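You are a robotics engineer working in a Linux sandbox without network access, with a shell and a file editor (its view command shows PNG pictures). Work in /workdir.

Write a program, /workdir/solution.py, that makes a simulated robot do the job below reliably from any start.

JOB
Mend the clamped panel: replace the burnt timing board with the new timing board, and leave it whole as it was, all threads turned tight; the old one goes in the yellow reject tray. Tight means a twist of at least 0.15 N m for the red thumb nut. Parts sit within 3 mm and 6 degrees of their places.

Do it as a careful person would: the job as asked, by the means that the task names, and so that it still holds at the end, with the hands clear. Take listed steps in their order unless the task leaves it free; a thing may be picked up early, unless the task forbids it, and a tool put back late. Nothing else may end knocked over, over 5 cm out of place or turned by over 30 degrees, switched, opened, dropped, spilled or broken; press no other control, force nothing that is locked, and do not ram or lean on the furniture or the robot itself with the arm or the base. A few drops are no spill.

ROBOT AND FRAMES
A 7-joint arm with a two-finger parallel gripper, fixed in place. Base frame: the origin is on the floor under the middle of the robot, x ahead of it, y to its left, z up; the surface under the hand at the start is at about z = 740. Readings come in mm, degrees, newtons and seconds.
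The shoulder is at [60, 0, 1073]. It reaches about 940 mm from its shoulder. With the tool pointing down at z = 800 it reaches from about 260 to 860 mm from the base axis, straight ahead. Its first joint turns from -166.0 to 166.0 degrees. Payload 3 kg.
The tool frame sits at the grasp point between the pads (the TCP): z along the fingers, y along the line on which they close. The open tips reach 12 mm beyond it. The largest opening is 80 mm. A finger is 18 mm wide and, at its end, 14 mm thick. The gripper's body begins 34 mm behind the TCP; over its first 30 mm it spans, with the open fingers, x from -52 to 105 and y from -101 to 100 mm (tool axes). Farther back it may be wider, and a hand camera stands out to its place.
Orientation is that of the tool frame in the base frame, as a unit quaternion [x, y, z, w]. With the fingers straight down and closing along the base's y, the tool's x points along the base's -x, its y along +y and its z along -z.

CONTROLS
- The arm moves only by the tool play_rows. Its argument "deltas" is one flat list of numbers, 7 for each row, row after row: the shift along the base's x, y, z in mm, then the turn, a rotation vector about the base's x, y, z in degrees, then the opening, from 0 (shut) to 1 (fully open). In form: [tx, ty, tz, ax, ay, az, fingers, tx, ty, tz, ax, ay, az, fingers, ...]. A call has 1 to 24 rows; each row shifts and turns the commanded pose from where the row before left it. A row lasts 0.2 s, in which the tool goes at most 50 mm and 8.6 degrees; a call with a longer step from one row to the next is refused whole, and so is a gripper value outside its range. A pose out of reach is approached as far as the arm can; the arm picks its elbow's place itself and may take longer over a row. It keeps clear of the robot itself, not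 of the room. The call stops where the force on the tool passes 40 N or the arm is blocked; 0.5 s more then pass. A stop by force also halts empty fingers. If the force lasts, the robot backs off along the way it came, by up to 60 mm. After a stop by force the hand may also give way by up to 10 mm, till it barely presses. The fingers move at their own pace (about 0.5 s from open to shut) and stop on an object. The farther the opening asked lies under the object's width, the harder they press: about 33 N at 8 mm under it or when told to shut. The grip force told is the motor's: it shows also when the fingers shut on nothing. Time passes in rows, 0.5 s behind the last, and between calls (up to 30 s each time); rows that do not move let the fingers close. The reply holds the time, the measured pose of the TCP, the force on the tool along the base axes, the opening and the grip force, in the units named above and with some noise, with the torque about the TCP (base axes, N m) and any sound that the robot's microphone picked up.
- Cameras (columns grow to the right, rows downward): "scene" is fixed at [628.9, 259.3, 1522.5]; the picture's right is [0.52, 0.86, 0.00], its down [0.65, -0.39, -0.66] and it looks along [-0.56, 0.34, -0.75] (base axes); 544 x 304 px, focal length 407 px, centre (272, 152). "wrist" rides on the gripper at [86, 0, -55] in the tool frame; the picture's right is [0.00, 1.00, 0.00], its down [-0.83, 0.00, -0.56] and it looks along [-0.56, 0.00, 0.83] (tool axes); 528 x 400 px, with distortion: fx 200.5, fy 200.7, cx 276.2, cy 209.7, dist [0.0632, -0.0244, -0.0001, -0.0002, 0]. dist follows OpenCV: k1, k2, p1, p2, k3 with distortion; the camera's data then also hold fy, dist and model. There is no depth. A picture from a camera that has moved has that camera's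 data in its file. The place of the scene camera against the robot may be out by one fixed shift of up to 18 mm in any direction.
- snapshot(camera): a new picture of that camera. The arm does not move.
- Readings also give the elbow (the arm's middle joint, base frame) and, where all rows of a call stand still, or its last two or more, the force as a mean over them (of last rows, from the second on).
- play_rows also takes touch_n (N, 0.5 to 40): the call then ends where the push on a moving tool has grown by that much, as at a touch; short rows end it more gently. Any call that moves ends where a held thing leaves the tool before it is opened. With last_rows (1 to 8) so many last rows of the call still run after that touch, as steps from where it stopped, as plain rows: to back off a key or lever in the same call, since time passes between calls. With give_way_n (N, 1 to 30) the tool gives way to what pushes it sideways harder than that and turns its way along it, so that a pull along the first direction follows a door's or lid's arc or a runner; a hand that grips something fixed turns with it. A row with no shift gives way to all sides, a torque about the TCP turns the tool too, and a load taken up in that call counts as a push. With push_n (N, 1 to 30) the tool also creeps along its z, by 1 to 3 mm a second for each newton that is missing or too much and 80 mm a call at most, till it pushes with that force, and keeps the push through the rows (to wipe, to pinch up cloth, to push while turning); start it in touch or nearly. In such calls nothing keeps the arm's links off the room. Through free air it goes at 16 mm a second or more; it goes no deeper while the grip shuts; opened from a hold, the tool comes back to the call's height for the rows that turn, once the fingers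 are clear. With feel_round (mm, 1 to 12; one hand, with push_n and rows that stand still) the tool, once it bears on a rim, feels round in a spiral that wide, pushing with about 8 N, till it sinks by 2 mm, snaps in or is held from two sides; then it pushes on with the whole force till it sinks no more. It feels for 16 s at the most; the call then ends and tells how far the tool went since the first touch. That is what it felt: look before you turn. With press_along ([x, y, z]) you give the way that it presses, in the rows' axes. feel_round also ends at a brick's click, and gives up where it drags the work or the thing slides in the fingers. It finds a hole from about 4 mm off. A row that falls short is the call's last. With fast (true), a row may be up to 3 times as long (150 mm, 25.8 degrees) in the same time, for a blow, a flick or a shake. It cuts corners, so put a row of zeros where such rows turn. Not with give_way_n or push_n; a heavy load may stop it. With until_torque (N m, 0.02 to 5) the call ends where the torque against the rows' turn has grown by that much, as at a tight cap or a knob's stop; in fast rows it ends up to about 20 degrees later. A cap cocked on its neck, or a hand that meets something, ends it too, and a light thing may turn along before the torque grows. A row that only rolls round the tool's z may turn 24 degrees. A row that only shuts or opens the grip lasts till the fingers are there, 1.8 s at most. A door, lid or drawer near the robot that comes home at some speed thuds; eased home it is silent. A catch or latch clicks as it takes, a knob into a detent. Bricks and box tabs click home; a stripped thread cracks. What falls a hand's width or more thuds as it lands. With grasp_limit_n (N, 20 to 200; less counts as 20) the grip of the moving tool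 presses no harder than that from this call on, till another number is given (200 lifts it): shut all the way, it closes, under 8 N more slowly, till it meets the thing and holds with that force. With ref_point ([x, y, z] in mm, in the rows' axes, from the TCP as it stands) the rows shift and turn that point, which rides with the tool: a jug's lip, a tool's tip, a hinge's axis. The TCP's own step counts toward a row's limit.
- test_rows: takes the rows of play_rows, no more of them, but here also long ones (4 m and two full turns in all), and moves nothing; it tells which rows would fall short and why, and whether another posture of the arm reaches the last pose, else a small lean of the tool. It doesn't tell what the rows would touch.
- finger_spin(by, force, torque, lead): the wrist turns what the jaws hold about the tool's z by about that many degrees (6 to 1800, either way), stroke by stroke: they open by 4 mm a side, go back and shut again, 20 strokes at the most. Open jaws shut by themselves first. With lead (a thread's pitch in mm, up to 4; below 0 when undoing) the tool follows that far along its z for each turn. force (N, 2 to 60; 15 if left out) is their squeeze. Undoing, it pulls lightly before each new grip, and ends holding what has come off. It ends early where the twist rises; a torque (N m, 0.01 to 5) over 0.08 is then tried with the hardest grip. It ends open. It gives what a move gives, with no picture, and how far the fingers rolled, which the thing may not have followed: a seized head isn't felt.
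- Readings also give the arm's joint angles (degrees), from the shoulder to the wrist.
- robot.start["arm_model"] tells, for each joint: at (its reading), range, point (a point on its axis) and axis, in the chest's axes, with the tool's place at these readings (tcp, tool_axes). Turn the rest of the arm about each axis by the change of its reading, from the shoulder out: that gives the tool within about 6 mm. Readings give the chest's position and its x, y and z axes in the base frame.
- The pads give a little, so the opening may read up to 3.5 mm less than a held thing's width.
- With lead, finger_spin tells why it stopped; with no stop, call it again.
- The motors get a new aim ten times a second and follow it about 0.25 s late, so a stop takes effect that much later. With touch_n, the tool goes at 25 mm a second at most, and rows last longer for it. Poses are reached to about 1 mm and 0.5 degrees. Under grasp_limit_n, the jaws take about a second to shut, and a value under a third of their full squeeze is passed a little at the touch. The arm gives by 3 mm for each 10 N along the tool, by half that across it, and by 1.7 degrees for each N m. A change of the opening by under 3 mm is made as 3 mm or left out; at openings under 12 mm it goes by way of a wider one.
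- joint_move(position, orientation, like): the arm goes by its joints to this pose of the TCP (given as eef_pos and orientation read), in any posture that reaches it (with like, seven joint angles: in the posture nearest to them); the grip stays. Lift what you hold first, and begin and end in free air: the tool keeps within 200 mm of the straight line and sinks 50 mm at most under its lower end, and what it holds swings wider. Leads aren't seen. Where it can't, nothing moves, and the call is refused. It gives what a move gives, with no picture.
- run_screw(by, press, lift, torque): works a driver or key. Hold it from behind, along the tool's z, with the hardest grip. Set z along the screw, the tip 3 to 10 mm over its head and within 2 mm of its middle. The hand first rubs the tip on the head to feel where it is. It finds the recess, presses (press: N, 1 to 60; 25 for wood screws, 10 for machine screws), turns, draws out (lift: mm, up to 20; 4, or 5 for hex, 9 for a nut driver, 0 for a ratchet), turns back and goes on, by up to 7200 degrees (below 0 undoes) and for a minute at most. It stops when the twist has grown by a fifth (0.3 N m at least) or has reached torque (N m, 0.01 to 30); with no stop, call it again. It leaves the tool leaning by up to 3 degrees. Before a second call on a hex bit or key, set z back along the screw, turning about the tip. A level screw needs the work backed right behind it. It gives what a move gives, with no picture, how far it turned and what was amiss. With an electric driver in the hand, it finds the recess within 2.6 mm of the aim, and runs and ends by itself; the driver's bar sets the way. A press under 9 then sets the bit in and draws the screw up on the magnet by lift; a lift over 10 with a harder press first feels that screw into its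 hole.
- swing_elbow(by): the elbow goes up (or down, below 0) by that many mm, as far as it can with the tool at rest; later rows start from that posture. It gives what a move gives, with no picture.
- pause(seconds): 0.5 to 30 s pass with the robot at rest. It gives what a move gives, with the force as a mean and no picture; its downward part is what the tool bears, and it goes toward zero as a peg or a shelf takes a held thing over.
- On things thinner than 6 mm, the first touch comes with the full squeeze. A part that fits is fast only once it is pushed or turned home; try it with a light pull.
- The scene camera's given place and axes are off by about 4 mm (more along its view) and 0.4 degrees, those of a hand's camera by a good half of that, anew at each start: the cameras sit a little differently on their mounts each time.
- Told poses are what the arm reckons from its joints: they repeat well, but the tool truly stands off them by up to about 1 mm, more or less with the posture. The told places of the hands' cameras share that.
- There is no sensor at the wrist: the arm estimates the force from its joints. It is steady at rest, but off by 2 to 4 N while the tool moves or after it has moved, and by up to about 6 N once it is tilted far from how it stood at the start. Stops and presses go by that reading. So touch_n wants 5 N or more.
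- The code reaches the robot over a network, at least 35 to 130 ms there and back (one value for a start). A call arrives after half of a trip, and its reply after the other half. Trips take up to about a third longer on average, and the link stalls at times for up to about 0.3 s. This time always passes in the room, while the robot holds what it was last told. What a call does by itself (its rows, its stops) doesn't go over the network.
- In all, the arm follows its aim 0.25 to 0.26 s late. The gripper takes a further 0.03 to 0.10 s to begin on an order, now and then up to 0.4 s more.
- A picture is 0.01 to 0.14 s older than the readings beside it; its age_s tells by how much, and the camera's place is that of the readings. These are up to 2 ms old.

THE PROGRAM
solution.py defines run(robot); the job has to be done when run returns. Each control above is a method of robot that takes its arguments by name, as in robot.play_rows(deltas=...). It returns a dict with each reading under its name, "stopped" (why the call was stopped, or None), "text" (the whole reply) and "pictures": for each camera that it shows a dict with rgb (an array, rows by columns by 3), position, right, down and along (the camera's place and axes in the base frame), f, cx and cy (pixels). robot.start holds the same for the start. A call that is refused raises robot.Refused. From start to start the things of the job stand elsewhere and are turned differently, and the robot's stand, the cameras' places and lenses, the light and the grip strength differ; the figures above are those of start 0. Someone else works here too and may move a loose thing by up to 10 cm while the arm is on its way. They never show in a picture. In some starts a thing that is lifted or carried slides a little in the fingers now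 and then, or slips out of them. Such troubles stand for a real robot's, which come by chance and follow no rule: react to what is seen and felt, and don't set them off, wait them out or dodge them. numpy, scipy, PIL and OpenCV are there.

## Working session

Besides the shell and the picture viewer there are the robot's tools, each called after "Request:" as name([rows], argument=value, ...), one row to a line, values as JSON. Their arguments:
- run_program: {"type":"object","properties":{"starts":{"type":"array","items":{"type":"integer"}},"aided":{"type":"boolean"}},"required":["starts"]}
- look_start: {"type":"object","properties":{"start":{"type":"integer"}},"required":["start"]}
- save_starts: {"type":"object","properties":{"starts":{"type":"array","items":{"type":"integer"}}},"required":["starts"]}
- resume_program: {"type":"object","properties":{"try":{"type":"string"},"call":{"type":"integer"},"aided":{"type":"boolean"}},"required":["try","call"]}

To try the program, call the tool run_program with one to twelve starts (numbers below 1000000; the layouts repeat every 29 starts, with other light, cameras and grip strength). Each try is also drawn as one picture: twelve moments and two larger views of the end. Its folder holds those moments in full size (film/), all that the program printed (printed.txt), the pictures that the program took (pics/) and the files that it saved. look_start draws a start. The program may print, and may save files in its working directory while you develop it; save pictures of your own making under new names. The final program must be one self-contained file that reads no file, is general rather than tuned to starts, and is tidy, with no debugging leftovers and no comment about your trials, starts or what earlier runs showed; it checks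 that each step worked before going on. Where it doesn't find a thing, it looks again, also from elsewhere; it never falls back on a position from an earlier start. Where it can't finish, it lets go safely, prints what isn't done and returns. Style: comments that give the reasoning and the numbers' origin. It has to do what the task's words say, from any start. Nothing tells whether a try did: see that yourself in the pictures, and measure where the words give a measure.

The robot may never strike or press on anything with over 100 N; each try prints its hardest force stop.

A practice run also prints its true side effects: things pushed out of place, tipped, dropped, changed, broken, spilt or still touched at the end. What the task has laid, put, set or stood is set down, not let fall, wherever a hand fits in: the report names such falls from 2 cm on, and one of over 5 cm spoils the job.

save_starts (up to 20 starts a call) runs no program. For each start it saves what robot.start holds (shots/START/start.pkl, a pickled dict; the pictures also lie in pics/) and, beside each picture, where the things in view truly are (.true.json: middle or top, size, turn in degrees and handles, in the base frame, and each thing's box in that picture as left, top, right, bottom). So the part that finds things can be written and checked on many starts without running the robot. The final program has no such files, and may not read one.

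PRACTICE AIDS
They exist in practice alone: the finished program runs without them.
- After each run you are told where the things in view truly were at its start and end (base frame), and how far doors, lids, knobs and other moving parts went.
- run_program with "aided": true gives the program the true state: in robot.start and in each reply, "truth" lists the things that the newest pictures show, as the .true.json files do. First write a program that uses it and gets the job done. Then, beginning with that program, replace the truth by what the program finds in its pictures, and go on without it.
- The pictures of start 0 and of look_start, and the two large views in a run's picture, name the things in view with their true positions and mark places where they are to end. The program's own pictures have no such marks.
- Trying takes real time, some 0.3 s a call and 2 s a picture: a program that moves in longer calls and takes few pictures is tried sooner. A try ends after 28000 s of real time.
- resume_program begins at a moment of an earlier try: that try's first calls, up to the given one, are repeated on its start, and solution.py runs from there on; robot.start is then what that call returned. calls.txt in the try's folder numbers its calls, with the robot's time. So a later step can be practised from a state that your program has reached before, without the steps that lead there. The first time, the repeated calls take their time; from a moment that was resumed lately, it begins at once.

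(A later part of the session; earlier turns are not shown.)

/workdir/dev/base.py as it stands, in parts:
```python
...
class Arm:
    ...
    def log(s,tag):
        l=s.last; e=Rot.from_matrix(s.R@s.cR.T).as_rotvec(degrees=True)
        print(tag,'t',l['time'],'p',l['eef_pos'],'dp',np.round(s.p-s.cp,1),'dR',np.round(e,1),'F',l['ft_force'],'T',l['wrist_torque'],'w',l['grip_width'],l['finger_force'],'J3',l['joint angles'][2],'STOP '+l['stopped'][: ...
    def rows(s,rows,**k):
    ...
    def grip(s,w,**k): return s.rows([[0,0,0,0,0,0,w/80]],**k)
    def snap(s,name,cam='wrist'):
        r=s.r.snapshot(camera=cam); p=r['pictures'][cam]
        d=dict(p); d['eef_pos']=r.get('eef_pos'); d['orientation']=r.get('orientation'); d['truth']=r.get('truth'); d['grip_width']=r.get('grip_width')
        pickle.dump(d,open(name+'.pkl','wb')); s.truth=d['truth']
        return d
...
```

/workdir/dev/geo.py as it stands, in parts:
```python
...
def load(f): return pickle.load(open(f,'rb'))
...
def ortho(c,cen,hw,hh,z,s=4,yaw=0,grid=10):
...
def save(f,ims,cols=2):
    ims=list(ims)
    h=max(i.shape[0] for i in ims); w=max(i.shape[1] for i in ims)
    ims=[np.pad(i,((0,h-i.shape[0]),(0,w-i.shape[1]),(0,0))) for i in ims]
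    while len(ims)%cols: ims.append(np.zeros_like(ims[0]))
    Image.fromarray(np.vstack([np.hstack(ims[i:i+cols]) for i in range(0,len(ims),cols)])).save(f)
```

```bash
cd /workdir; R=$(ls -d runs/* | tail -1); grep -v '399.0' $R/printed.txt | cut -c1-175 | head -42
```

```text
grip t 574.9 p [-9.7, 437.5, 770.0] dp [ 0.3 -0.5  0. ] dR [0.  0.2 0.1] F [-0.4, 0.3, -0.5] T [0.03, 0.2, 0.08] w 29.7 33.1 J3 17.3  []
     shield cover [-10.0, 429.0, 755.0] 0.0 3 [128.0, 85.0, 32.0] [737.0, 774.0]
     shield cover [-10.0, 429.0, 825.0] 0.0 3 [128.0, 85.0, 32.0] [807.0, 843.0]
     shield cover [80.0, 592.0, 819.0] 0.0 3 [128.0, 85.0, 32.0] [801.0, 838.0]
down t 584.5 p [80.5, 599.7, 802.9] dp [0. 0. 0.] dR [0. 0. 0.] F [0.5, -1.5, 1.2] T [0.11, 0.11, 0.18] w 29.7 32.7 J3 20.0 STOP stopped in row 19: the force on the tool chang
     shield cover [80.0, 592.0, 788.0] 0.0 3 [128.0, 85.0, 32.0] [770.0, 806.0]
     shield cover [80.0, 592.0, 788.0] 0.0 3 [128.0, 85.0, 32.0] [770.0, 807.0]
grip t 594.0 p [99.7, 454.5, 753.7] dp [-0.3 -0.5 -0.3] dR [0. 0. 0.] F [0.5, -1.3, -0.2] T [0.07, 0.14, -0.11] w 23.4 32.7 J3 13.9  []
     red thumb nut [127.0, 614.0, 813.0] 23.0 2 [26.0, 26.0, 14.0] [805.0, 820.0]
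down t 604.0 p [127.3, 612.2, 808.3] dp [0. 0. 0.] dR [0. 0. 0.] F [1.1, -0.3, 0.5] T [0.11, 0.15, 0.11] w 23.6 33.1 J3 41.2 STOP stopped in row 7: the force on the tool chang
     red thumb nut [127.0, 613.0, 802.0] 23.0 0 [26.0, 26.0, 14.0] [795.0, 809.0]
turned 0 t 606.6 p [127.3, 612.6, 808.2] dp [0.  0.4 1.6] dR [-0.  -0.4 -0.3] F [1.8, -1.4, 4.1] T [0.01, 0.27, 0.04] w 23.6 32.9 J3 26.0  []
     red thumb nut [127.0, 613.0, 802.0] -68.0 0 [26.0, 26.0, 14.0] [795.0, 809.0]
turned 1 t 610.6 p [127.3, 612.5, 806.3] dp [ 0.   0.3 -0.1] dR [-0.3 -0.2 -0.3] F [1.3, -2.4, -0.6] T [0.21, 0.12, 0.06] w 23.6 33.0 J3 26.9  []
turned 2 t 614.2 p [127.5, 612.2, 806.4] dp [0.2 0.  0.2] dR [-0.2 -0.1 -0.5] F [2.6, -3.8, 0.2] T [0.02, 0.18, 0.1] w 23.6 32.6 J3 26.2  []
turned 3 t 618.3 p [127.0, 612.6, 805.9] dp [-0.3  0.4 -0.1] dR [-0.  -0.1 -0.2] F [-0.4, 0.0, -1.6] T [0.02, 0.01, 0.03] w 23.6 32.7 J3 26.9  []
turned 4 t 621.9 p [127.7, 612.1, 806.1] dp [ 0.4 -0.1  0.3] dR [-0.1 -0.3 -0.5] F [1.7, -2.9, 0.3] T [-0.03, 0.15, 0.04] w 23.6 33.0 J3 27.5  []
     red thumb nut [127.0, 613.0, 801.0] -68.0 0 [26.0, 26.0, 14.0] [794.0, 808.0]
turned 5 t 625.6 p [127.8, 612.2, 805.9] dp [0.5 0.  0.3] dR [-0.2 -0.1 -0.3] F [3.8, -3.8, -1.5] T [0.02, 0.25, -0.14] w 23.6 33.2 J3 27.1  []
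turned 6 t 629.2 p [127.2, 612.5, 805.6] dp [-0.1  0.3  0.2] dR [-0.2 -0.1 -0.2] F [0.9, -0.9, -1.1] T [0.04, 0.17, -0.03] w 23.6 32.5 J3 27.7  []
turned 7 t 632.8 p [127.5, 612.2, 805.3] dp [0.2 0.  0.1] dR [-0.2 -0.2 -0.5] F [3.0, -2.7, -1.2] T [0.02, 0.04, -0.03] w 23.6 32.6 J3 27.0  []
turned 8 t 636.6 p [127.4, 612.4, 805.1] dp [0.1 0.2 0.1] dR [-0.3 -0.  -0.3] F [1.3, -1.4, -0.1] T [-0.02, 0.1, 0.18] w 23.6 33.0 J3 27.7  []
     red thumb nut [127.0, 613.0, 800.0] -68.0 0 [26.0, 26.0, 14.0] [793.0, 807.0]
turned 9 t 640.3 p [127.8, 612.2, 804.7] dp [ 0.5  0.  -0.1] dR [-0.4 -0.1 -0.8] F [2.7, -3.4, -0.7] T [-0.05, 0.13, -0.01] w 23.6 32.7 J3 27.2  []
turned 10 t 644.0 p [127.8, 612.2, 805.1] dp [0.5 0.  0.5] dR [-0.1 -0.3 -0.6] F [2.7, -4.2, -0.2] T [0.19, 0.13, 0.04] w 23.6 32.8 J3 27.7  []
turned 11 t 647.6 p [127.3, 612.5, 804.8] dp [0.  0.3 0.4] dR [-0.1 -0.  -0.4] F [0.6, -0.7, -1.8] T [0.04, 0.16, 0.09] w 23.6 33.2 J3 27.4  []
turned 12 t 651.2 p [127.5, 612.4, 804.6] dp [0.2 0.2 0.4] dR [-0.2 -0.2 -0.3] F [2.7, -2.7, -1.4] T [0.09, 0.13, 0.05] w 23.6 32.8 J3 27.8  []
     red thumb nut [127.0, 613.0, 799.0] -68.0 0 [26.0, 26.0, 14.0] [792.0, 806.0]
turned 13 t 655.0 p [127.7, 612.3, 804.0] dp [0.4 0.1 0. ] dR [-0.1 -0.1 -0.5] F [2.8, -6.0, 2.2] T [0.1, 0.01, 0.06] w 23.6 32.9 J3 27.2  []
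turned 14 t 658.5 p [127.6, 612.3, 804.0] dp [0.3 0.1 0.2] dR [-0.   0.1 -0.6] F [1.8, -3.2, -0.9] T [0.03, 0.11, 0.06] w 23.6 33.0 J3 27.8  []
turned 15 t 662.1 p [127.4, 612.5, 804.1] dp [0.1 0.3 0.5] dR [-0.  -0.1 -0.2] F [2.1, 2.0, -1.3] T [-0.19, 0.3, 0.04] w 23.6 33.3 J3 28.2  []
turned 16 t 665.8 p [127.4, 612.4, 803.3] dp [ 0.1  0.2 -0.1] dR [-0.1 -0.  -0.2] F [0.7, -0.3, 0.1] T [-0.04, 0.18, -0.05] w 23.6 33.1 J3 27.6  []
     red thumb nut [127.0, 613.0, 799.0] -68.0 0 [26.0, 26.0, 14.0] [792.0, 806.0]
turned 17 t 669.5 p [127.4, 612.3, 803.3] dp [0.1 0.1 0.1] dR [-0.2 -0.1 -0.3] F [1.0, -2.0, 0.8] T [0.25, 0.18, 0.13] w 23.6 33.1 J3 28.1  []
turned 18 t 673.1 p [127.1, 612.7, 803.3] dp [-0.2  0.5  0.3] dR [-0.2 -0.2 -0.2] F [1.5, -2.5, 0.0] T [0.12, 0.11, 0.15] w 23.6 32.7 J3 28.5  []
turned 19 t 676.6 p [127.6, 612.2, 802.9] dp [0.3 0.  0.1] dR [ 0.  -0.  -0.5] F [2.8, -4.3, 0.8] T [0.24, 0.22, -0.01] w 23.6 33.6 J3 27.9  []
turned 20 t 680.2 p [127.4, 612.4, 803.1] dp [0.1 0.2 0.5] dR [-0.2 -0.2 -0.4] F [1.4, -2.6, -0.3] T [0.12, -0.1, 0.05] w 23.6 33.6 J3 28.4  []
     red thumb nut [127.0, 613.0, 798.0] -68.0 0 [26.0, 26.0, 14.0] [791.0, 805.0]
turned 21 t 683.9 p [127.7, 612.0, 802.7] dp [ 0.4 -0.2  0.3] dR [-0.  -0.1 -0.5] F [3.3, -4.7, 0.1] T [0.14, 0.09, 0.08] w 23.6 32.8 J3 28.7  []
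turned 22 t 687.6 p [127.6, 612.1, 802.4] dp [ 0.3 -0.1  0.2] dR [-0.3 -0.3 -0.6] F [3.7, -6.1, 0.1] T [0.29, 0.16, 0.12] w 23.6 32.2 J3 28.0  []
turned 23 t 691.3 p [127.3, 612.6, 802.1] dp [0.  0.4 0.1] dR [ 0.1 -0.1 -0.3] F [0.4, -1.3, 0.6] T [0.36, 0.07, 0.14] w 23.6 33.4 J3 28.5  []
turned 24 t 694.5 p [127.3, 612.5, 801.9] dp [0. 0. 0.] dR [0. 0. 0.] F [2.0, -2.1, 1.4] T [0.09, 0.36, 0.03] w 23.6 33.0 J3 37.7 STOP stopped in row 4: the torque grew by the
```

```bash
cd /workdir; tail -14 runs/012_start0/calls.txt | tr '\n' ';'; cat > dev/e10.py <<'EOF'
def run(robot):
    a=Arm(robot); a.g=0
    def tq():
        T=[]
        for k in range(6):
            a.rows([[0]*7]); T.append(a.last['wrist_torque'][2])
        return np.round(np.mean(T),2),np.round(np.std(T),2)
    a.rows([[0,0,1.5,0,0,0,34/80]]); a.rows([[0,0,0,0,0,20,34/80]]*4); 
    a.grip(0); print('rest',tq())
    for i in range(14):
        a.rows([[0,0,0,0,0,-3,0]]*2); a.log('x'); h=[x for x in a.last['text'].split('\n') if 'heard' in x]; t=tq(); a.snap('k3'); print(i,t,h,[(x['yaw'],x['centre'][2]) for x in a.truth if 'nut' in x['name'] and x['centre'][1]>600])
EOF
cat dev/base.py dev/e10.py > solution.py
```

```text
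525 683.9 s play_rows;526 685.7 s play_rows;527 687.6 s play_rows;528 689.5 s play_rows;529 691.3 s play_rows;530 692.9 s play_rows;531 694.5 s play_rows;532 694.6 s snapshot;533 696.1 s play_rows;534 696.2 s snapshot;535 697.6 s play_rows;536 697.7 s snapshot;537 699.1 s play_rows;538 699.2 s snapshot;
```

Request:
resume_program(try="runs/012_start0", call=532, aided=true)

```text
start 0: the program ran to its end; ended at 787 s after 121 calls; force stops 0; side effects: tc nut is still touched; picture: runs/013_start0/film.png
truly, at the start (base frame, mm): new timing board middle [318.0, 466.0, 761.0], turned -12.0 degrees; shield cover middle [80.0, 591.0, 789.0], turned 0.0 degrees; red thumb nut middle [33.0, 613.0, 797.0], turned 0.0 degrees; red thumb nut middle [127.0, 613.0, 797.0], turned 0.0 degrees; yellow reject tray top [320.0, 633.0, 744.0], turned -180.0 degrees; board rest middle [318.0, 466.0, 749.0], turned -12.0 degrees
truly, at the end (base frame, mm): shield cover middle [79.0, 591.0, 789.0], turned 0.0 degrees; red thumb nut middle [100.0, 399.0, 747.0], turned -113.0 degrees; red thumb nut middle [127.0, 613.0, 797.0], turned -48.0 degrees; burnt timing board middle [321.0, 633.0, 747.0], turned 90.0 degrees; yellow reject tray top [320.0, 633.0, 744.0], turned -180.0 degrees; yellow reject tray middle [320.0, 633.0, 751.0], turned 0.0 degrees; timing board leaflet middle [155.0, 863.0, 873.0], turned 2.0 degrees; board rest middle [318.0, 466.0, 749.0], turned -12.0 degrees; clear lens middle [-138.0, 668.0, 755.0], turned -180.0 degrees; corner guide middle [-138.0, 803.0, 760.0], turned 0.0 degrees; pink parts mat middle [-182.0, 758.0, 745.0], turned 0.0 degrees; timing board box middle [515.0, 708.0, 754.0], turned 3.0 degrees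; small brown carton left top flap middle [530.0, 603.0, 748.0], turned to 0.0 degrees (shut 90.0, open 0.0); small brown carton left wall middle [530.0, 523.0, 748.0], turned to 2.0 degrees (shut 90.0, open 0.0)
truly, parts that move: small brown carton left top flap turns from 90 (shut) to 0 (open) degrees: 0 at the start, 0 to 0 on the way, 0 at the end; small brown carton left wall turns from 90 (shut) to 0 (open) degrees: 2 at the start, 2 to 2 on the way, 2 at the end
 803.6] dp [ 0.  -0.1  0.2] dR [0.1 0.  0.6] F [2.1, -1.5, 0.3] T [0.06, 0.19, 0.36] w 24.5 33.1 J3 48.0  []
1 (np.float64(0.27), np.float64(0.06)) [] [(-27.0, 797.0)]
x t 716.5 p [127.2, 612.2, 803.6] dp [ 0.  -0.2  0.2] dR [ 0.  -0.   0.6] F [0.5, -2.9, -0.1] T [0.36, 0.22, 0.42] w 24.8 33.1 J3 47.1  []
2 (np.float64(0.2), np.float64(0.04)) [] [(-30.0, 797.0)]
x t 722.4 p [127.2, 612.4, 803.6] dp [0.  0.  0.2] dR [ 0.  -0.   0.7] F [1.6, -2.3, 0.3] T [0.11, 0.1, 0.31] w 25.0 33.2 J3 46.3  []
3 (np.float64(0.07), np.float64(0.07)) [] [(-30.0, 797.0)]
x t 728.5 p [127.4, 612.5, 803.6] dp [0.2 0.1 0.2] dR [-0.   0.1  0.3] F [0.9, -1.7, 0.2] T [0.11, 0.3, 0.25] w 25.0 33.3 J3 45.4  []
4 (np.float64(0.07), np.float64(0.08)) [] [(-30.0, 797.0)]
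x t 734.4 p [127.3, 612.4, 803.6] dp [0.1 0.  0.2] dR [ 0.  -0.   0.3] F [1.8, -2.5, 1.1] T [0.21, 0.09, 0.16] w 24.8 32.9 J3 44.5  []
5 (np.float64(0.01), np.float64(0.07)) [] [(-30.0, 797.0)]
x t 740.4 p [127.4, 612.5, 803.6] dp [0.2 0.1 0.2] dR [0.  0.  0.1] F [-0.3, -0.9, -0.8] T [0.16, 0.09, 0.09] w 24.5 33.0 J3 43.7  []
6 (np.float64(-0.1), np.float64(0.07)) [] [(-30.0, 797.0)]
x t 746.4 p [127.7, 612.7, 803.6] dp [0.5 0.3 0.2] dR [-0.1  0.1  0.2] F [1.5, -0.4, 0.3] T [0.09, 0.04, 0.18] w 23.6 32.7 J3 42.8  []
7 (np.float64(-0.06), np.float64(0.05)) [] [(-29.0, 797.0)]
x t 752.4 p [127.8, 612.7, 803.6] dp [0.6 0.3 0.2] dR [-0.1  0.2  0.6] F [1.7, -2.6, -1.1] T [0.42, 0.07, 0.58] w 23.6 33.3 J3 42.0  []
8 (np.float64(0.25), np.float64(0.08)) [] [(-33.0, 797.0)]
x t 758.4 p [127.9, 612.7, 803.6] dp [0.7 0.3 0.2] dR [-0.2  0.2  0.8] F [2.8, -1.1, 0.3] T [-0.22, 0.18, 0.51] w 23.6 33.1 J3 41.1  []
9 (np.float64(0.27), np.float64(0.1)) [] [(-38.0, 797.0)]
x t 764.4 p [127.9, 612.6, 803.6] dp [0.7 0.2 0.2] dR [-0.2  0.2  0.8] F [0.1, -4.5, 1.5] T [0.47, 0.09, 0.68] w 23.6 33.1 J3 40.1  []
10 (np.float64(0.3), np.float64(0.11)) [] [(-44.0, 797.0)]
x t 770.4 p [127.9, 612.5, 803.7] dp [0.7 0.1 0.3] dR [-0.1  0.1  1. ] F [2.1, -2.0, 0.3] T [0.17, 0.17, 0.52] w 23.9 33.1 J3 39.2  []
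11 (np.float64(0.25), np.float64(0.06)) [] [(-47.0, 797.0)]
x t 776.4 p [127.8, 612.4, 803.6] dp [0.6 0.  0.2] dR [-0.1  0.1  0.6] F [1.5, -3.1, 1.7] T [0.36, 0.17, 0.5] w 24.5 32.5 J3 38.2  []
12 (np.float64(0.24), np.float64(0.05)) [] [(-48.0, 797.0)]
x t 782.4 p [127.8, 612.4, 803.7] dp [0.6 0.  0.3] dR [-0.1  0.1  0.4] F [0.9, -2.7, -0.3] T [0.39, 0.14, 0.43] w 25.0 33.0 J3 37.3  []
13 (np.float64(0.2), np.float64(0.08)) [] [(-48.0, 797.0)]
```

```bash
cd /workdir; R=$(ls -d runs/* | tail -1); grep -v '^x' $R/printed.txt | cut -c1-175 | head -42
```

```text
rest (np.float64(0.18), np.float64(0.04))
0 (np.float64(0.26), np.float64(0.08)) [] [(-21.0, 797.0)]
1 (np.float64(0.27), np.float64(0.06)) [] [(-27.0, 797.0)]
2 (np.float64(0.2), np.float64(0.04)) [] [(-30.0, 797.0)]
3 (np.float64(0.07), np.float64(0.07)) [] [(-30.0, 797.0)]
4 (np.float64(0.07), np.float64(0.08)) [] [(-30.0, 797.0)]
5 (np.float64(0.01), np.float64(0.07)) [] [(-30.0, 797.0)]
6 (np.float64(-0.1), np.float64(0.07)) [] [(-30.0, 797.0)]
7 (np.float64(-0.06), np.float64(0.05)) [] [(-29.0, 797.0)]
8 (np.float64(0.25), np.float64(0.08)) [] [(-33.0, 797.0)]
9 (np.float64(0.27), np.float64(0.1)) [] [(-38.0, 797.0)]
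10 (np.float64(0.3), np.float64(0.11)) [] [(-44.0, 797.0)]
11 (np.float64(0.25), np.float64(0.06)) [] [(-47.0, 797.0)]
12 (np.float64(0.24), np.float64(0.05)) [] [(-48.0, 797.0)]
13 (np.float64(0.2), np.float64(0.08)) [] [(-48.0, 797.0)]
```

```bash
cd /workdir; python3 -c "
import sys; sys.path.insert(0,'dev')
from geo import *
def L(f):
    c=load('runs/'+f+'.pkl'); 
    from scipy.spatial.transform import Rotation as Rot
    R=Rot.from_quat(c['orientation']).as_matrix(); c['position']=c['position']+R@np.array([0,0.8,-2.4]); return c
u0=L('006_start0/u0'); n5=L('008_start0/n5'); c4=L('006_start0/c4'); u1=L('007_start0/u1'); n2=L('010_start0/n2')
save('pics/m.png',[ortho(u0,(80,613),150,130,770,2,grid=20),ortho(c4,(80,413),180,130,740,2,grid=20),ortho(n5,(80,588),110,45,773,4),ortho(n2,(318,466),65,35,759.6,5,yaw=-12,grid=5),ortho(u1,(80,588),70,45,777,6,grid=5),ortho(u1,(80,588),70,45,773.6,5,grid=5)])
"
```

```text
Traceback (most recent call last):
  File "<string>", line 8, in <module>
    u0=L('006_start0/u0'); n5=L('008_start0/n5'); c4=L('006_start0/c4'); u1=L('007_start0/u1'); n2=L('010_start0/n2')
  File "<string>", line 7, in L
    R=Rot.from_quat(c['orientation']).as_matrix(); c['position']=c['position']+R@np.array([0,0.8,-2.4]); return c
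      ~~~~~~~~~~~~~^^^^^^^^^^^^^^^^^^
  File "scipy/spatial/transform/_rotation.pyx", line 1012, in scipy.spatial.transform._rotation.Rotation.from_quat
  File "scipy/spatial/transform/_rotation.pyx", line 850, in scipy.spatial.transform._rotation.Rotation.__init__
ValueError: Expected `quat` to have shape (4,) or (N, 4), got ().
```

View /workdir/pics/m.png

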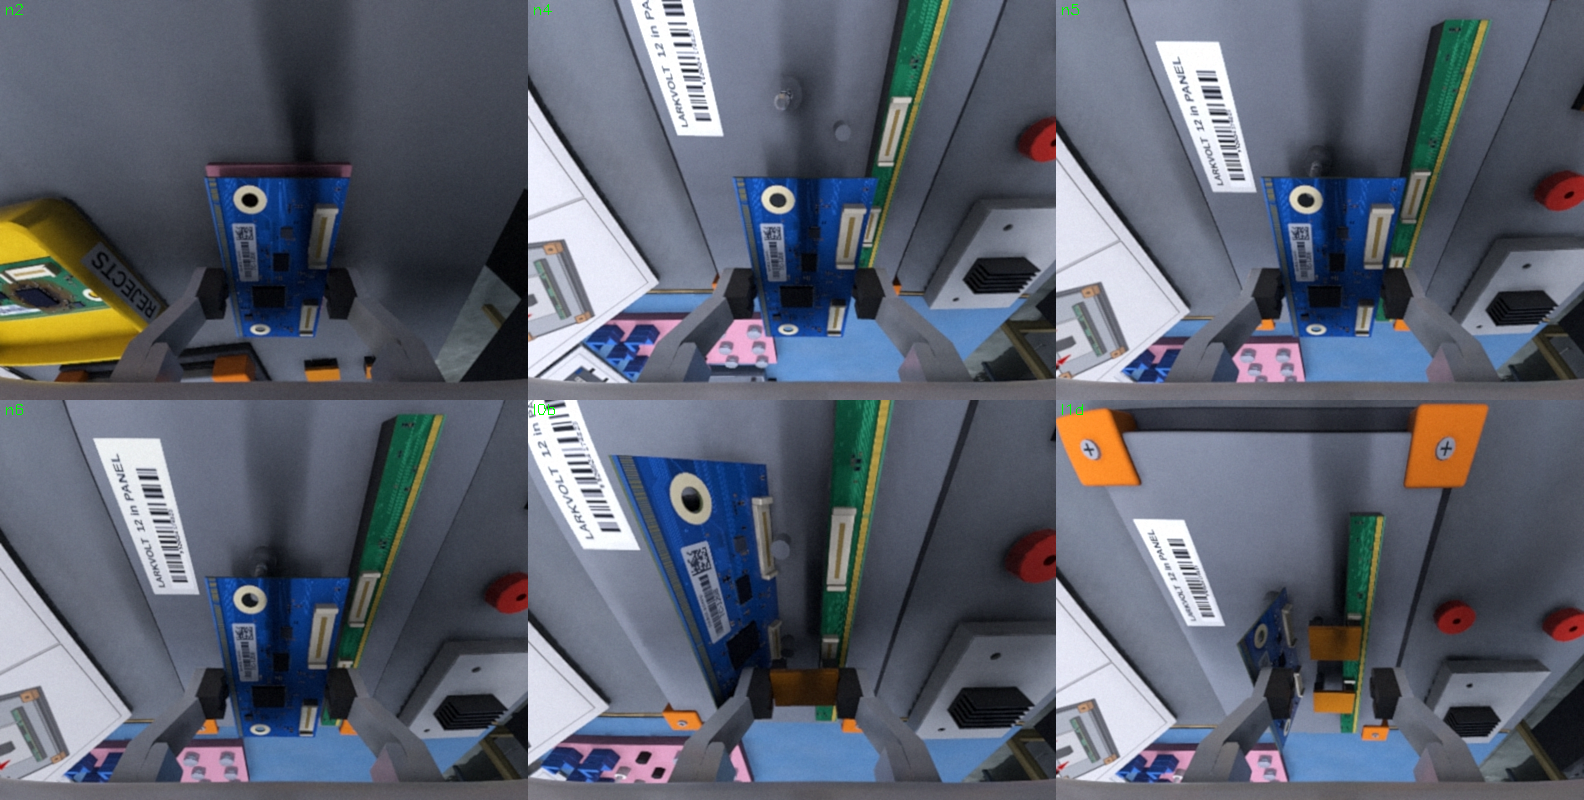

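```bash
cd /workdir; ls; ls dev runs shots; cat dev/base.py; cat dev/geo.py; cat dev/mont.py
```

```text
dev
pics
runs
shots
solution.py
start0
dev:
base.py
e1.py
e10.py
e2.py
e3.py
e4.py
e5.py
e6.py
e7.py
e8.py
e9.py
geo.py
mont.py

runs:
002_start1
003_start0
004_start0
005_start0
006_start0
007_start0
008_start0
009_start0
010_start0
011_start0
012_start0
013_start0

shots:
0
1
10
11
12
13
14
15
16
17
18
19
2
3
4
5
6
7
8
9
import numpy as np, cv2, pickle
from scipy.spatial.transform import Rotation as Rot

def Rdown(yaw, pitch=0.0):
    a=np.radians(yaw)
    x=np.array([np.cos(a),np.sin(a),0]); z=np.array([0,0,-1.0]); y=np.cross(z,x)
    R=np.stack([x,y,z],1)
    return R@Rot.from_euler('y',-pitch,degrees=True).as_matrix()

class Arm:
    def __init__(s,robot):
        s.r=robot; s.last=robot.start; s.g=min(1.0,s.last['grip_width']/80); s.sync()
    def sync(s): s.cp=s.p; s.cR=s.R
    @property
    def p(s): return np.array(s.last['eef_pos'],float)
    @property
    def R(s): return Rot.from_quat(s.last['orientation']).as_matrix()
    def log(s,tag):
        l=s.last; e=Rot.from_matrix(s.R@s.cR.T).as_rotvec(degrees=True)
        print(tag,'t',l['time'],'p',l['eef_pos'],'dp',np.round(s.p-s.cp,1),'dR',np.round(e,1),'F',l['ft_force'],'T',l['wrist_torque'],'w',l['grip_width'],l['finger_force'],'J3',l['joint angles'][2],'STOP '+l['stopped'][:60] if l['stopped'] else '', [x for x in l['text'].split('\n') if 'sound' in x or 'hear' in x])
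    def rows(s,rows,**k):
        rows=np.array(rows,float); c=np.round(np.cumsum(rows[:,:6],0),1); rows[:,:6]=np.diff(np.vstack([np.zeros(6),c]),axis=0)
        s.last=s.r.play_rows(deltas=[float(v) for r in rows for v in r],**k)
        if s.last['stopped']: s.sync()
        else:
            for r in rows:
                s.cp=s.cp+r[:3]; s.cR=Rot.from_rotvec(r[3:6],degrees=True).as_matrix()@s.cR
        s.g=rows[-1][6]
        return s.last
    def move(s,p=None,R=None,g=None,step=40,astep=8,**k):
        p=s.cp if p is None else np.array(p,float); R=s.cR if R is None else R
        if g is not None: s.g=g
        d=p-s.cp; rv=Rot.from_matrix(R@s.cR.T).as_rotvec(degrees=True)
        n=int(max(1,np.ceil(np.linalg.norm(d)/step),np.ceil(np.linalg.norm(rv)/astep)))
        rows=[list(d/n)+list(rv/n)+[s.g]]*n
        for i in range(0,n,24):
            s.rows(rows[i:i+24],**k)
            if s.last['stopped']: break
        return s.last
    def go(s,p,R=None,g=None,**k):
        R=s.cR if R is None else R; p=np.array(p,float)
        s.move(p,R,g,**k)
        for i in range(4):
            e=p-s.p; er=Rot.from_matrix(R@s.R.T).as_rotvec(degrees=True)
            e=np.where(np.abs(e)>0.55,e*0.6,0); er=np.where(np.abs(er)>0.32,er*0.6,0)
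            if not e.any() and not er.any(): break
            s.rows([list(e)+list(er)+[s.g]])
        s.cp=p; s.cR=R
    def grip(s,w,**k): return s.rows([[0,0,0,0,0,0,w/80]],**k)
    def snap(s,name,cam='wrist'):
        r=s.r.snapshot(camera=cam); p=r['pictures'][cam]
        d=dict(p); d['eef_pos']=r.get('eef_pos'); d['orientation']=r.get('orientation'); d['truth']=r.get('truth'); d['grip_width']=r.get('grip_width')
        pickle.dump(d,open(name+'.pkl','wb')); s.truth=d['truth']
        return d
    def tr(s,*names):
        for t in s.truth or []:
            if any(n in t['name'] for n in names): print('    ',t['name'],t.get('centre'),t['yaw'],t.get('tilt'),t['size'],t.get('foot_top_z'))

def undo(a,x,y,z=804):
    a.move([x,y,840],Rdown(315),g=34/80)
    a.move([x,y,z],step=10); a.log('at nut')
    for i in range(40):
        a.rows([[0]*7]+[[0,0,.05,0,0,22.5,0]]*4)
        if i>=21:
            z=a.p[2]
            a.rows([[0,0,1.5,0,0,0,0]]*2+[[0]*7]*2); a.log('  pull %d'%i)
            if a.p[2]-z>1.5: break
            a.rows([[0,0,-3,0,0,0,0]])
        elif i%8==0: a.log('turned %d'%i)
        a.rows([[0,0,0,0,0,0,34/80]]+[[0,0,0,0,0,-22.5,34/80]]*4)
    a.move(a.cp+[0,0,25],step=5,touch_n=8); a.log('lift')

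VERB=True
import numpy as np, cv2, pickle
from PIL import Image
def load(f): return pickle.load(open(f,'rb'))
def proj(c,P):
    P=np.asarray(P,float); d=P-np.array(c['position'])
    z=d@np.array(c['along']); x=d@np.array(c['right'])/z; y=d@np.array(c['down'])/z
    if 'dist' in c:
        k1,k2,p1,p2,k3=c['dist']; r2=x*x+y*y; s=1+k1*r2+k2*r2*r2+k3*r2**3
        x,y=x*s+2*p1*x*y+p2*(r2+2*x*x), y*s+p1*(r2+2*y*y)+2*p2*x*y
    return np.stack([c['cx']+c['f']*x,c['cy']+c.get('fy',c['f'])*y],-1)
def ray(c,uv):
    uv=np.asarray(uv,float).reshape(-1,1,2)
    K=np.array([[c['f'],0,c['cx']],[0,c.get('fy',c['f']),c['cy']],[0,0,1]])
    n=cv2.undistortPointsIter(uv,K,np.array(c.get('dist',np.zeros(5)),float),None,None,(3,50,1e-9)).reshape(-1,2)
    return n[:,:1]*np.array(c['right'])+n[:,1:]*np.array(c['down'])+np.array(c['along'])
def hit(c,uv,z):
    r=ray(c,uv); p=np.array(c['position']); return p+r*((z-p[2])/r[:,2])[:,None]
def tri(cs,uvs):
    A=np.zeros((3,3));b=np.zeros(3)
    for c,uv in zip(cs,uvs):
        r=ray(c,uv)[0]; r/=np.linalg.norm(r); M=np.eye(3)-np.outer(r,r); A+=M; b+=M@np.array(c['position'])
    return np.linalg.solve(A,b)
def ortho(c,cen,hw,hh,z,s=4,yaw=0,grid=10):
    u=np.arange(-hw*s,hw*s+1)/s; v=np.arange(hh*s,-hh*s-1,-1)/s
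    U,V=np.meshgrid(u,v); a=np.radians(yaw)
    P=np.stack([cen[0]+U*np.cos(a)-V*np.sin(a),cen[1]+U*np.sin(a)+V*np.cos(a),np.full_like(U,z)],-1)
    m=proj(c,P).astype(np.float32)
    im=cv2.remap(c['rgb'],m[...,0],m[...,1],cv2.INTER_CUBIC)
    if grid:
        im=(255*(im/255.)**0.6).astype(np.uint8)
        for x in range(-(hw//grid)*grid,hw+1,grid):
            for y in range(-(hh//grid)*grid,hh+1,grid):
                cv2.circle(im,(int((x+hw)*s),int((hh-y)*s)),1,(0,255,0) if x and y else (255,0,255),-1)
            if x%(2*grid)==0: cv2.putText(im,str(x),(int((x+hw)*s)-8,10),0,0.35,(0,255,0),1)
        for y in range(-(hh//grid)*grid,hh+1,grid):
            cv2.putText(im,str(y),(0,int((hh-y)*s)+3),0,0.35,(0,255,0),1)
    return im
def save(f,ims,cols=2):
    ims=list(ims)
    h=max(i.shape[0] for i in ims); w=max(i.shape[1] for i in ims)
    ims=[np.pad(i,((0,h-i.shape[0]),(0,w-i.shape[1]),(0,0))) for i in ims]
    while len(ims)%cols: ims.append(np.zeros_like(ims[0]))
    Image.fromarray(np.vstack([np.hstack(ims[i:i+cols]) for i in range(0,len(ims),cols)])).save(f)
import sys,pickle,numpy as np,cv2
from PIL import Image
# usage: mont.py out scale cols files...
out=sys.argv[1]; sc=float(sys.argv[2]); cols=int(sys.argv[3]); ims=[]
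for f in sys.argv[4:]:
    im=pickle.load(open(f,'rb'))['rgb'] if f.endswith('.pkl') else np.array(Image.open(f).convert('RGB'))
    im=cv2.resize(im,None,fx=sc,fy=sc,interpolation=cv2.INTER_CUBIC)
    cv2.putText(im,f.split('/')[-1][:-4],(4,14),0,0.5,(0,255,0),1)
    ims.append(im)
h=max(i.shape[0] for i in ims); w=max(i.shape[1] for i in ims)
ims=[np.pad(i,((0,h-i.shape[0]),(0,w-i.shape[1]),(0,0))) for i in ims]
while len(ims)%cols: ims.append(np.zeros_like(ims[0]))
Image.fromarray(np.vstack([np.hstack(ims[i:i+cols]) for i in range(0,len(ims),cols)])).save(out)
```

```bash
cd /workdir; ls shots/0 shots/0/pics; cat shots/0/pics/*wrist*.true.json | head -c 5000; ls runs/012_start0 runs/012_start0/pics | head -80
```

```text
shots/0:
pics
start.pkl

shots/0/pics:
000_scene.json
000_scene.png
000_scene.true.json
000_wrist.json
000_wrist.png
000_wrist.true.json
{"time_s": 0.0, "things": [{"name": "new timing board", "centre": [318.0, 466.0, 761.0], "size": [112.0, 50.0, 5.0], "yaw": -12.0, "tilt": 0, "foot_top_z": [758.0, 763.0], "box": [305, 200, 342, 242]}, {"name": "shield cover", "centre": [80.0, 591.0, 789.0], "size": [128.0, 85.0, 32.0], "yaw": 0.0, "tilt": 0, "foot_top_z": [773.0, 805.0], "box": [388, 48, 493, 150]}, {"name": "red thumb nut", "centre": [33.0, 613.0, 797.0], "size": [26.0, 26.0, 14.0], "yaw": 0.0, "tilt": 0, "foot_top_z": [790.0, 804.0], "box": [462, 51, 490, 76]}, {"name": "red thumb nut", "centre": [127.0, 613.0, 797.0], "size": [26.0, 26.0, 14.0], "yaw": 0.0, "tilt": 0, "foot_top_z": [790.0, 804.0], "box": [430, 130, 452, 149]}, {"name": "yellow reject tray", "top": [320.0, 633.0, 744.0], "size": [106.0, 150.0], "yaw": -180.0}, {"name": "board rest", "centre": [318.0, 466.0, 749.0], "size": [110.0, 60.0, 18.0], "yaw": -12.0, "tilt": 0, "foot_top_z":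 [740.0, 758.0], "box": [302, 195, 342, 235]}]}runs/012_start0:
c0.pkl
c0b.pkl
c1.pkl
c2.pkl
c3.pkl
c4.pkl
c5.pkl
c7.pkl
calls.txt
film
film.png
k0.pkl
k1.pkl
k2.pkl
k3.pkl
pics
printed.txt
solution.py

runs/012_start0/pics:
490_wrist.json
490_wrist.png
496_wrist.json
496_wrist.png
498_wrist.json
498_wrist.png
501_wrist.json
501_wrist.png
503_wrist.json
503_wrist.png
505_wrist.json
505_wrist.png
508_wrist.json
508_wrist.png
510_wrist.json
510_wrist.png
513_wrist.json
513_wrist.png
522_wrist.json
522_wrist.png
528_wrist.json
528_wrist.png
530_wrist.json
530_wrist.png
533_wrist.json
533_wrist.png
542_wrist.json
542_wrist.png
552_wrist.json
552_wrist.png
561_wrist.json
561_wrist.png
571_wrist.json
571_wrist.png
580_wrist.json
580_wrist.png
589_wrist.json
589_wrist.png
592_wrist.json
592_wrist.png
594_wrist.json
594_wrist.png
596_wrist.json
596_wrist.png
```

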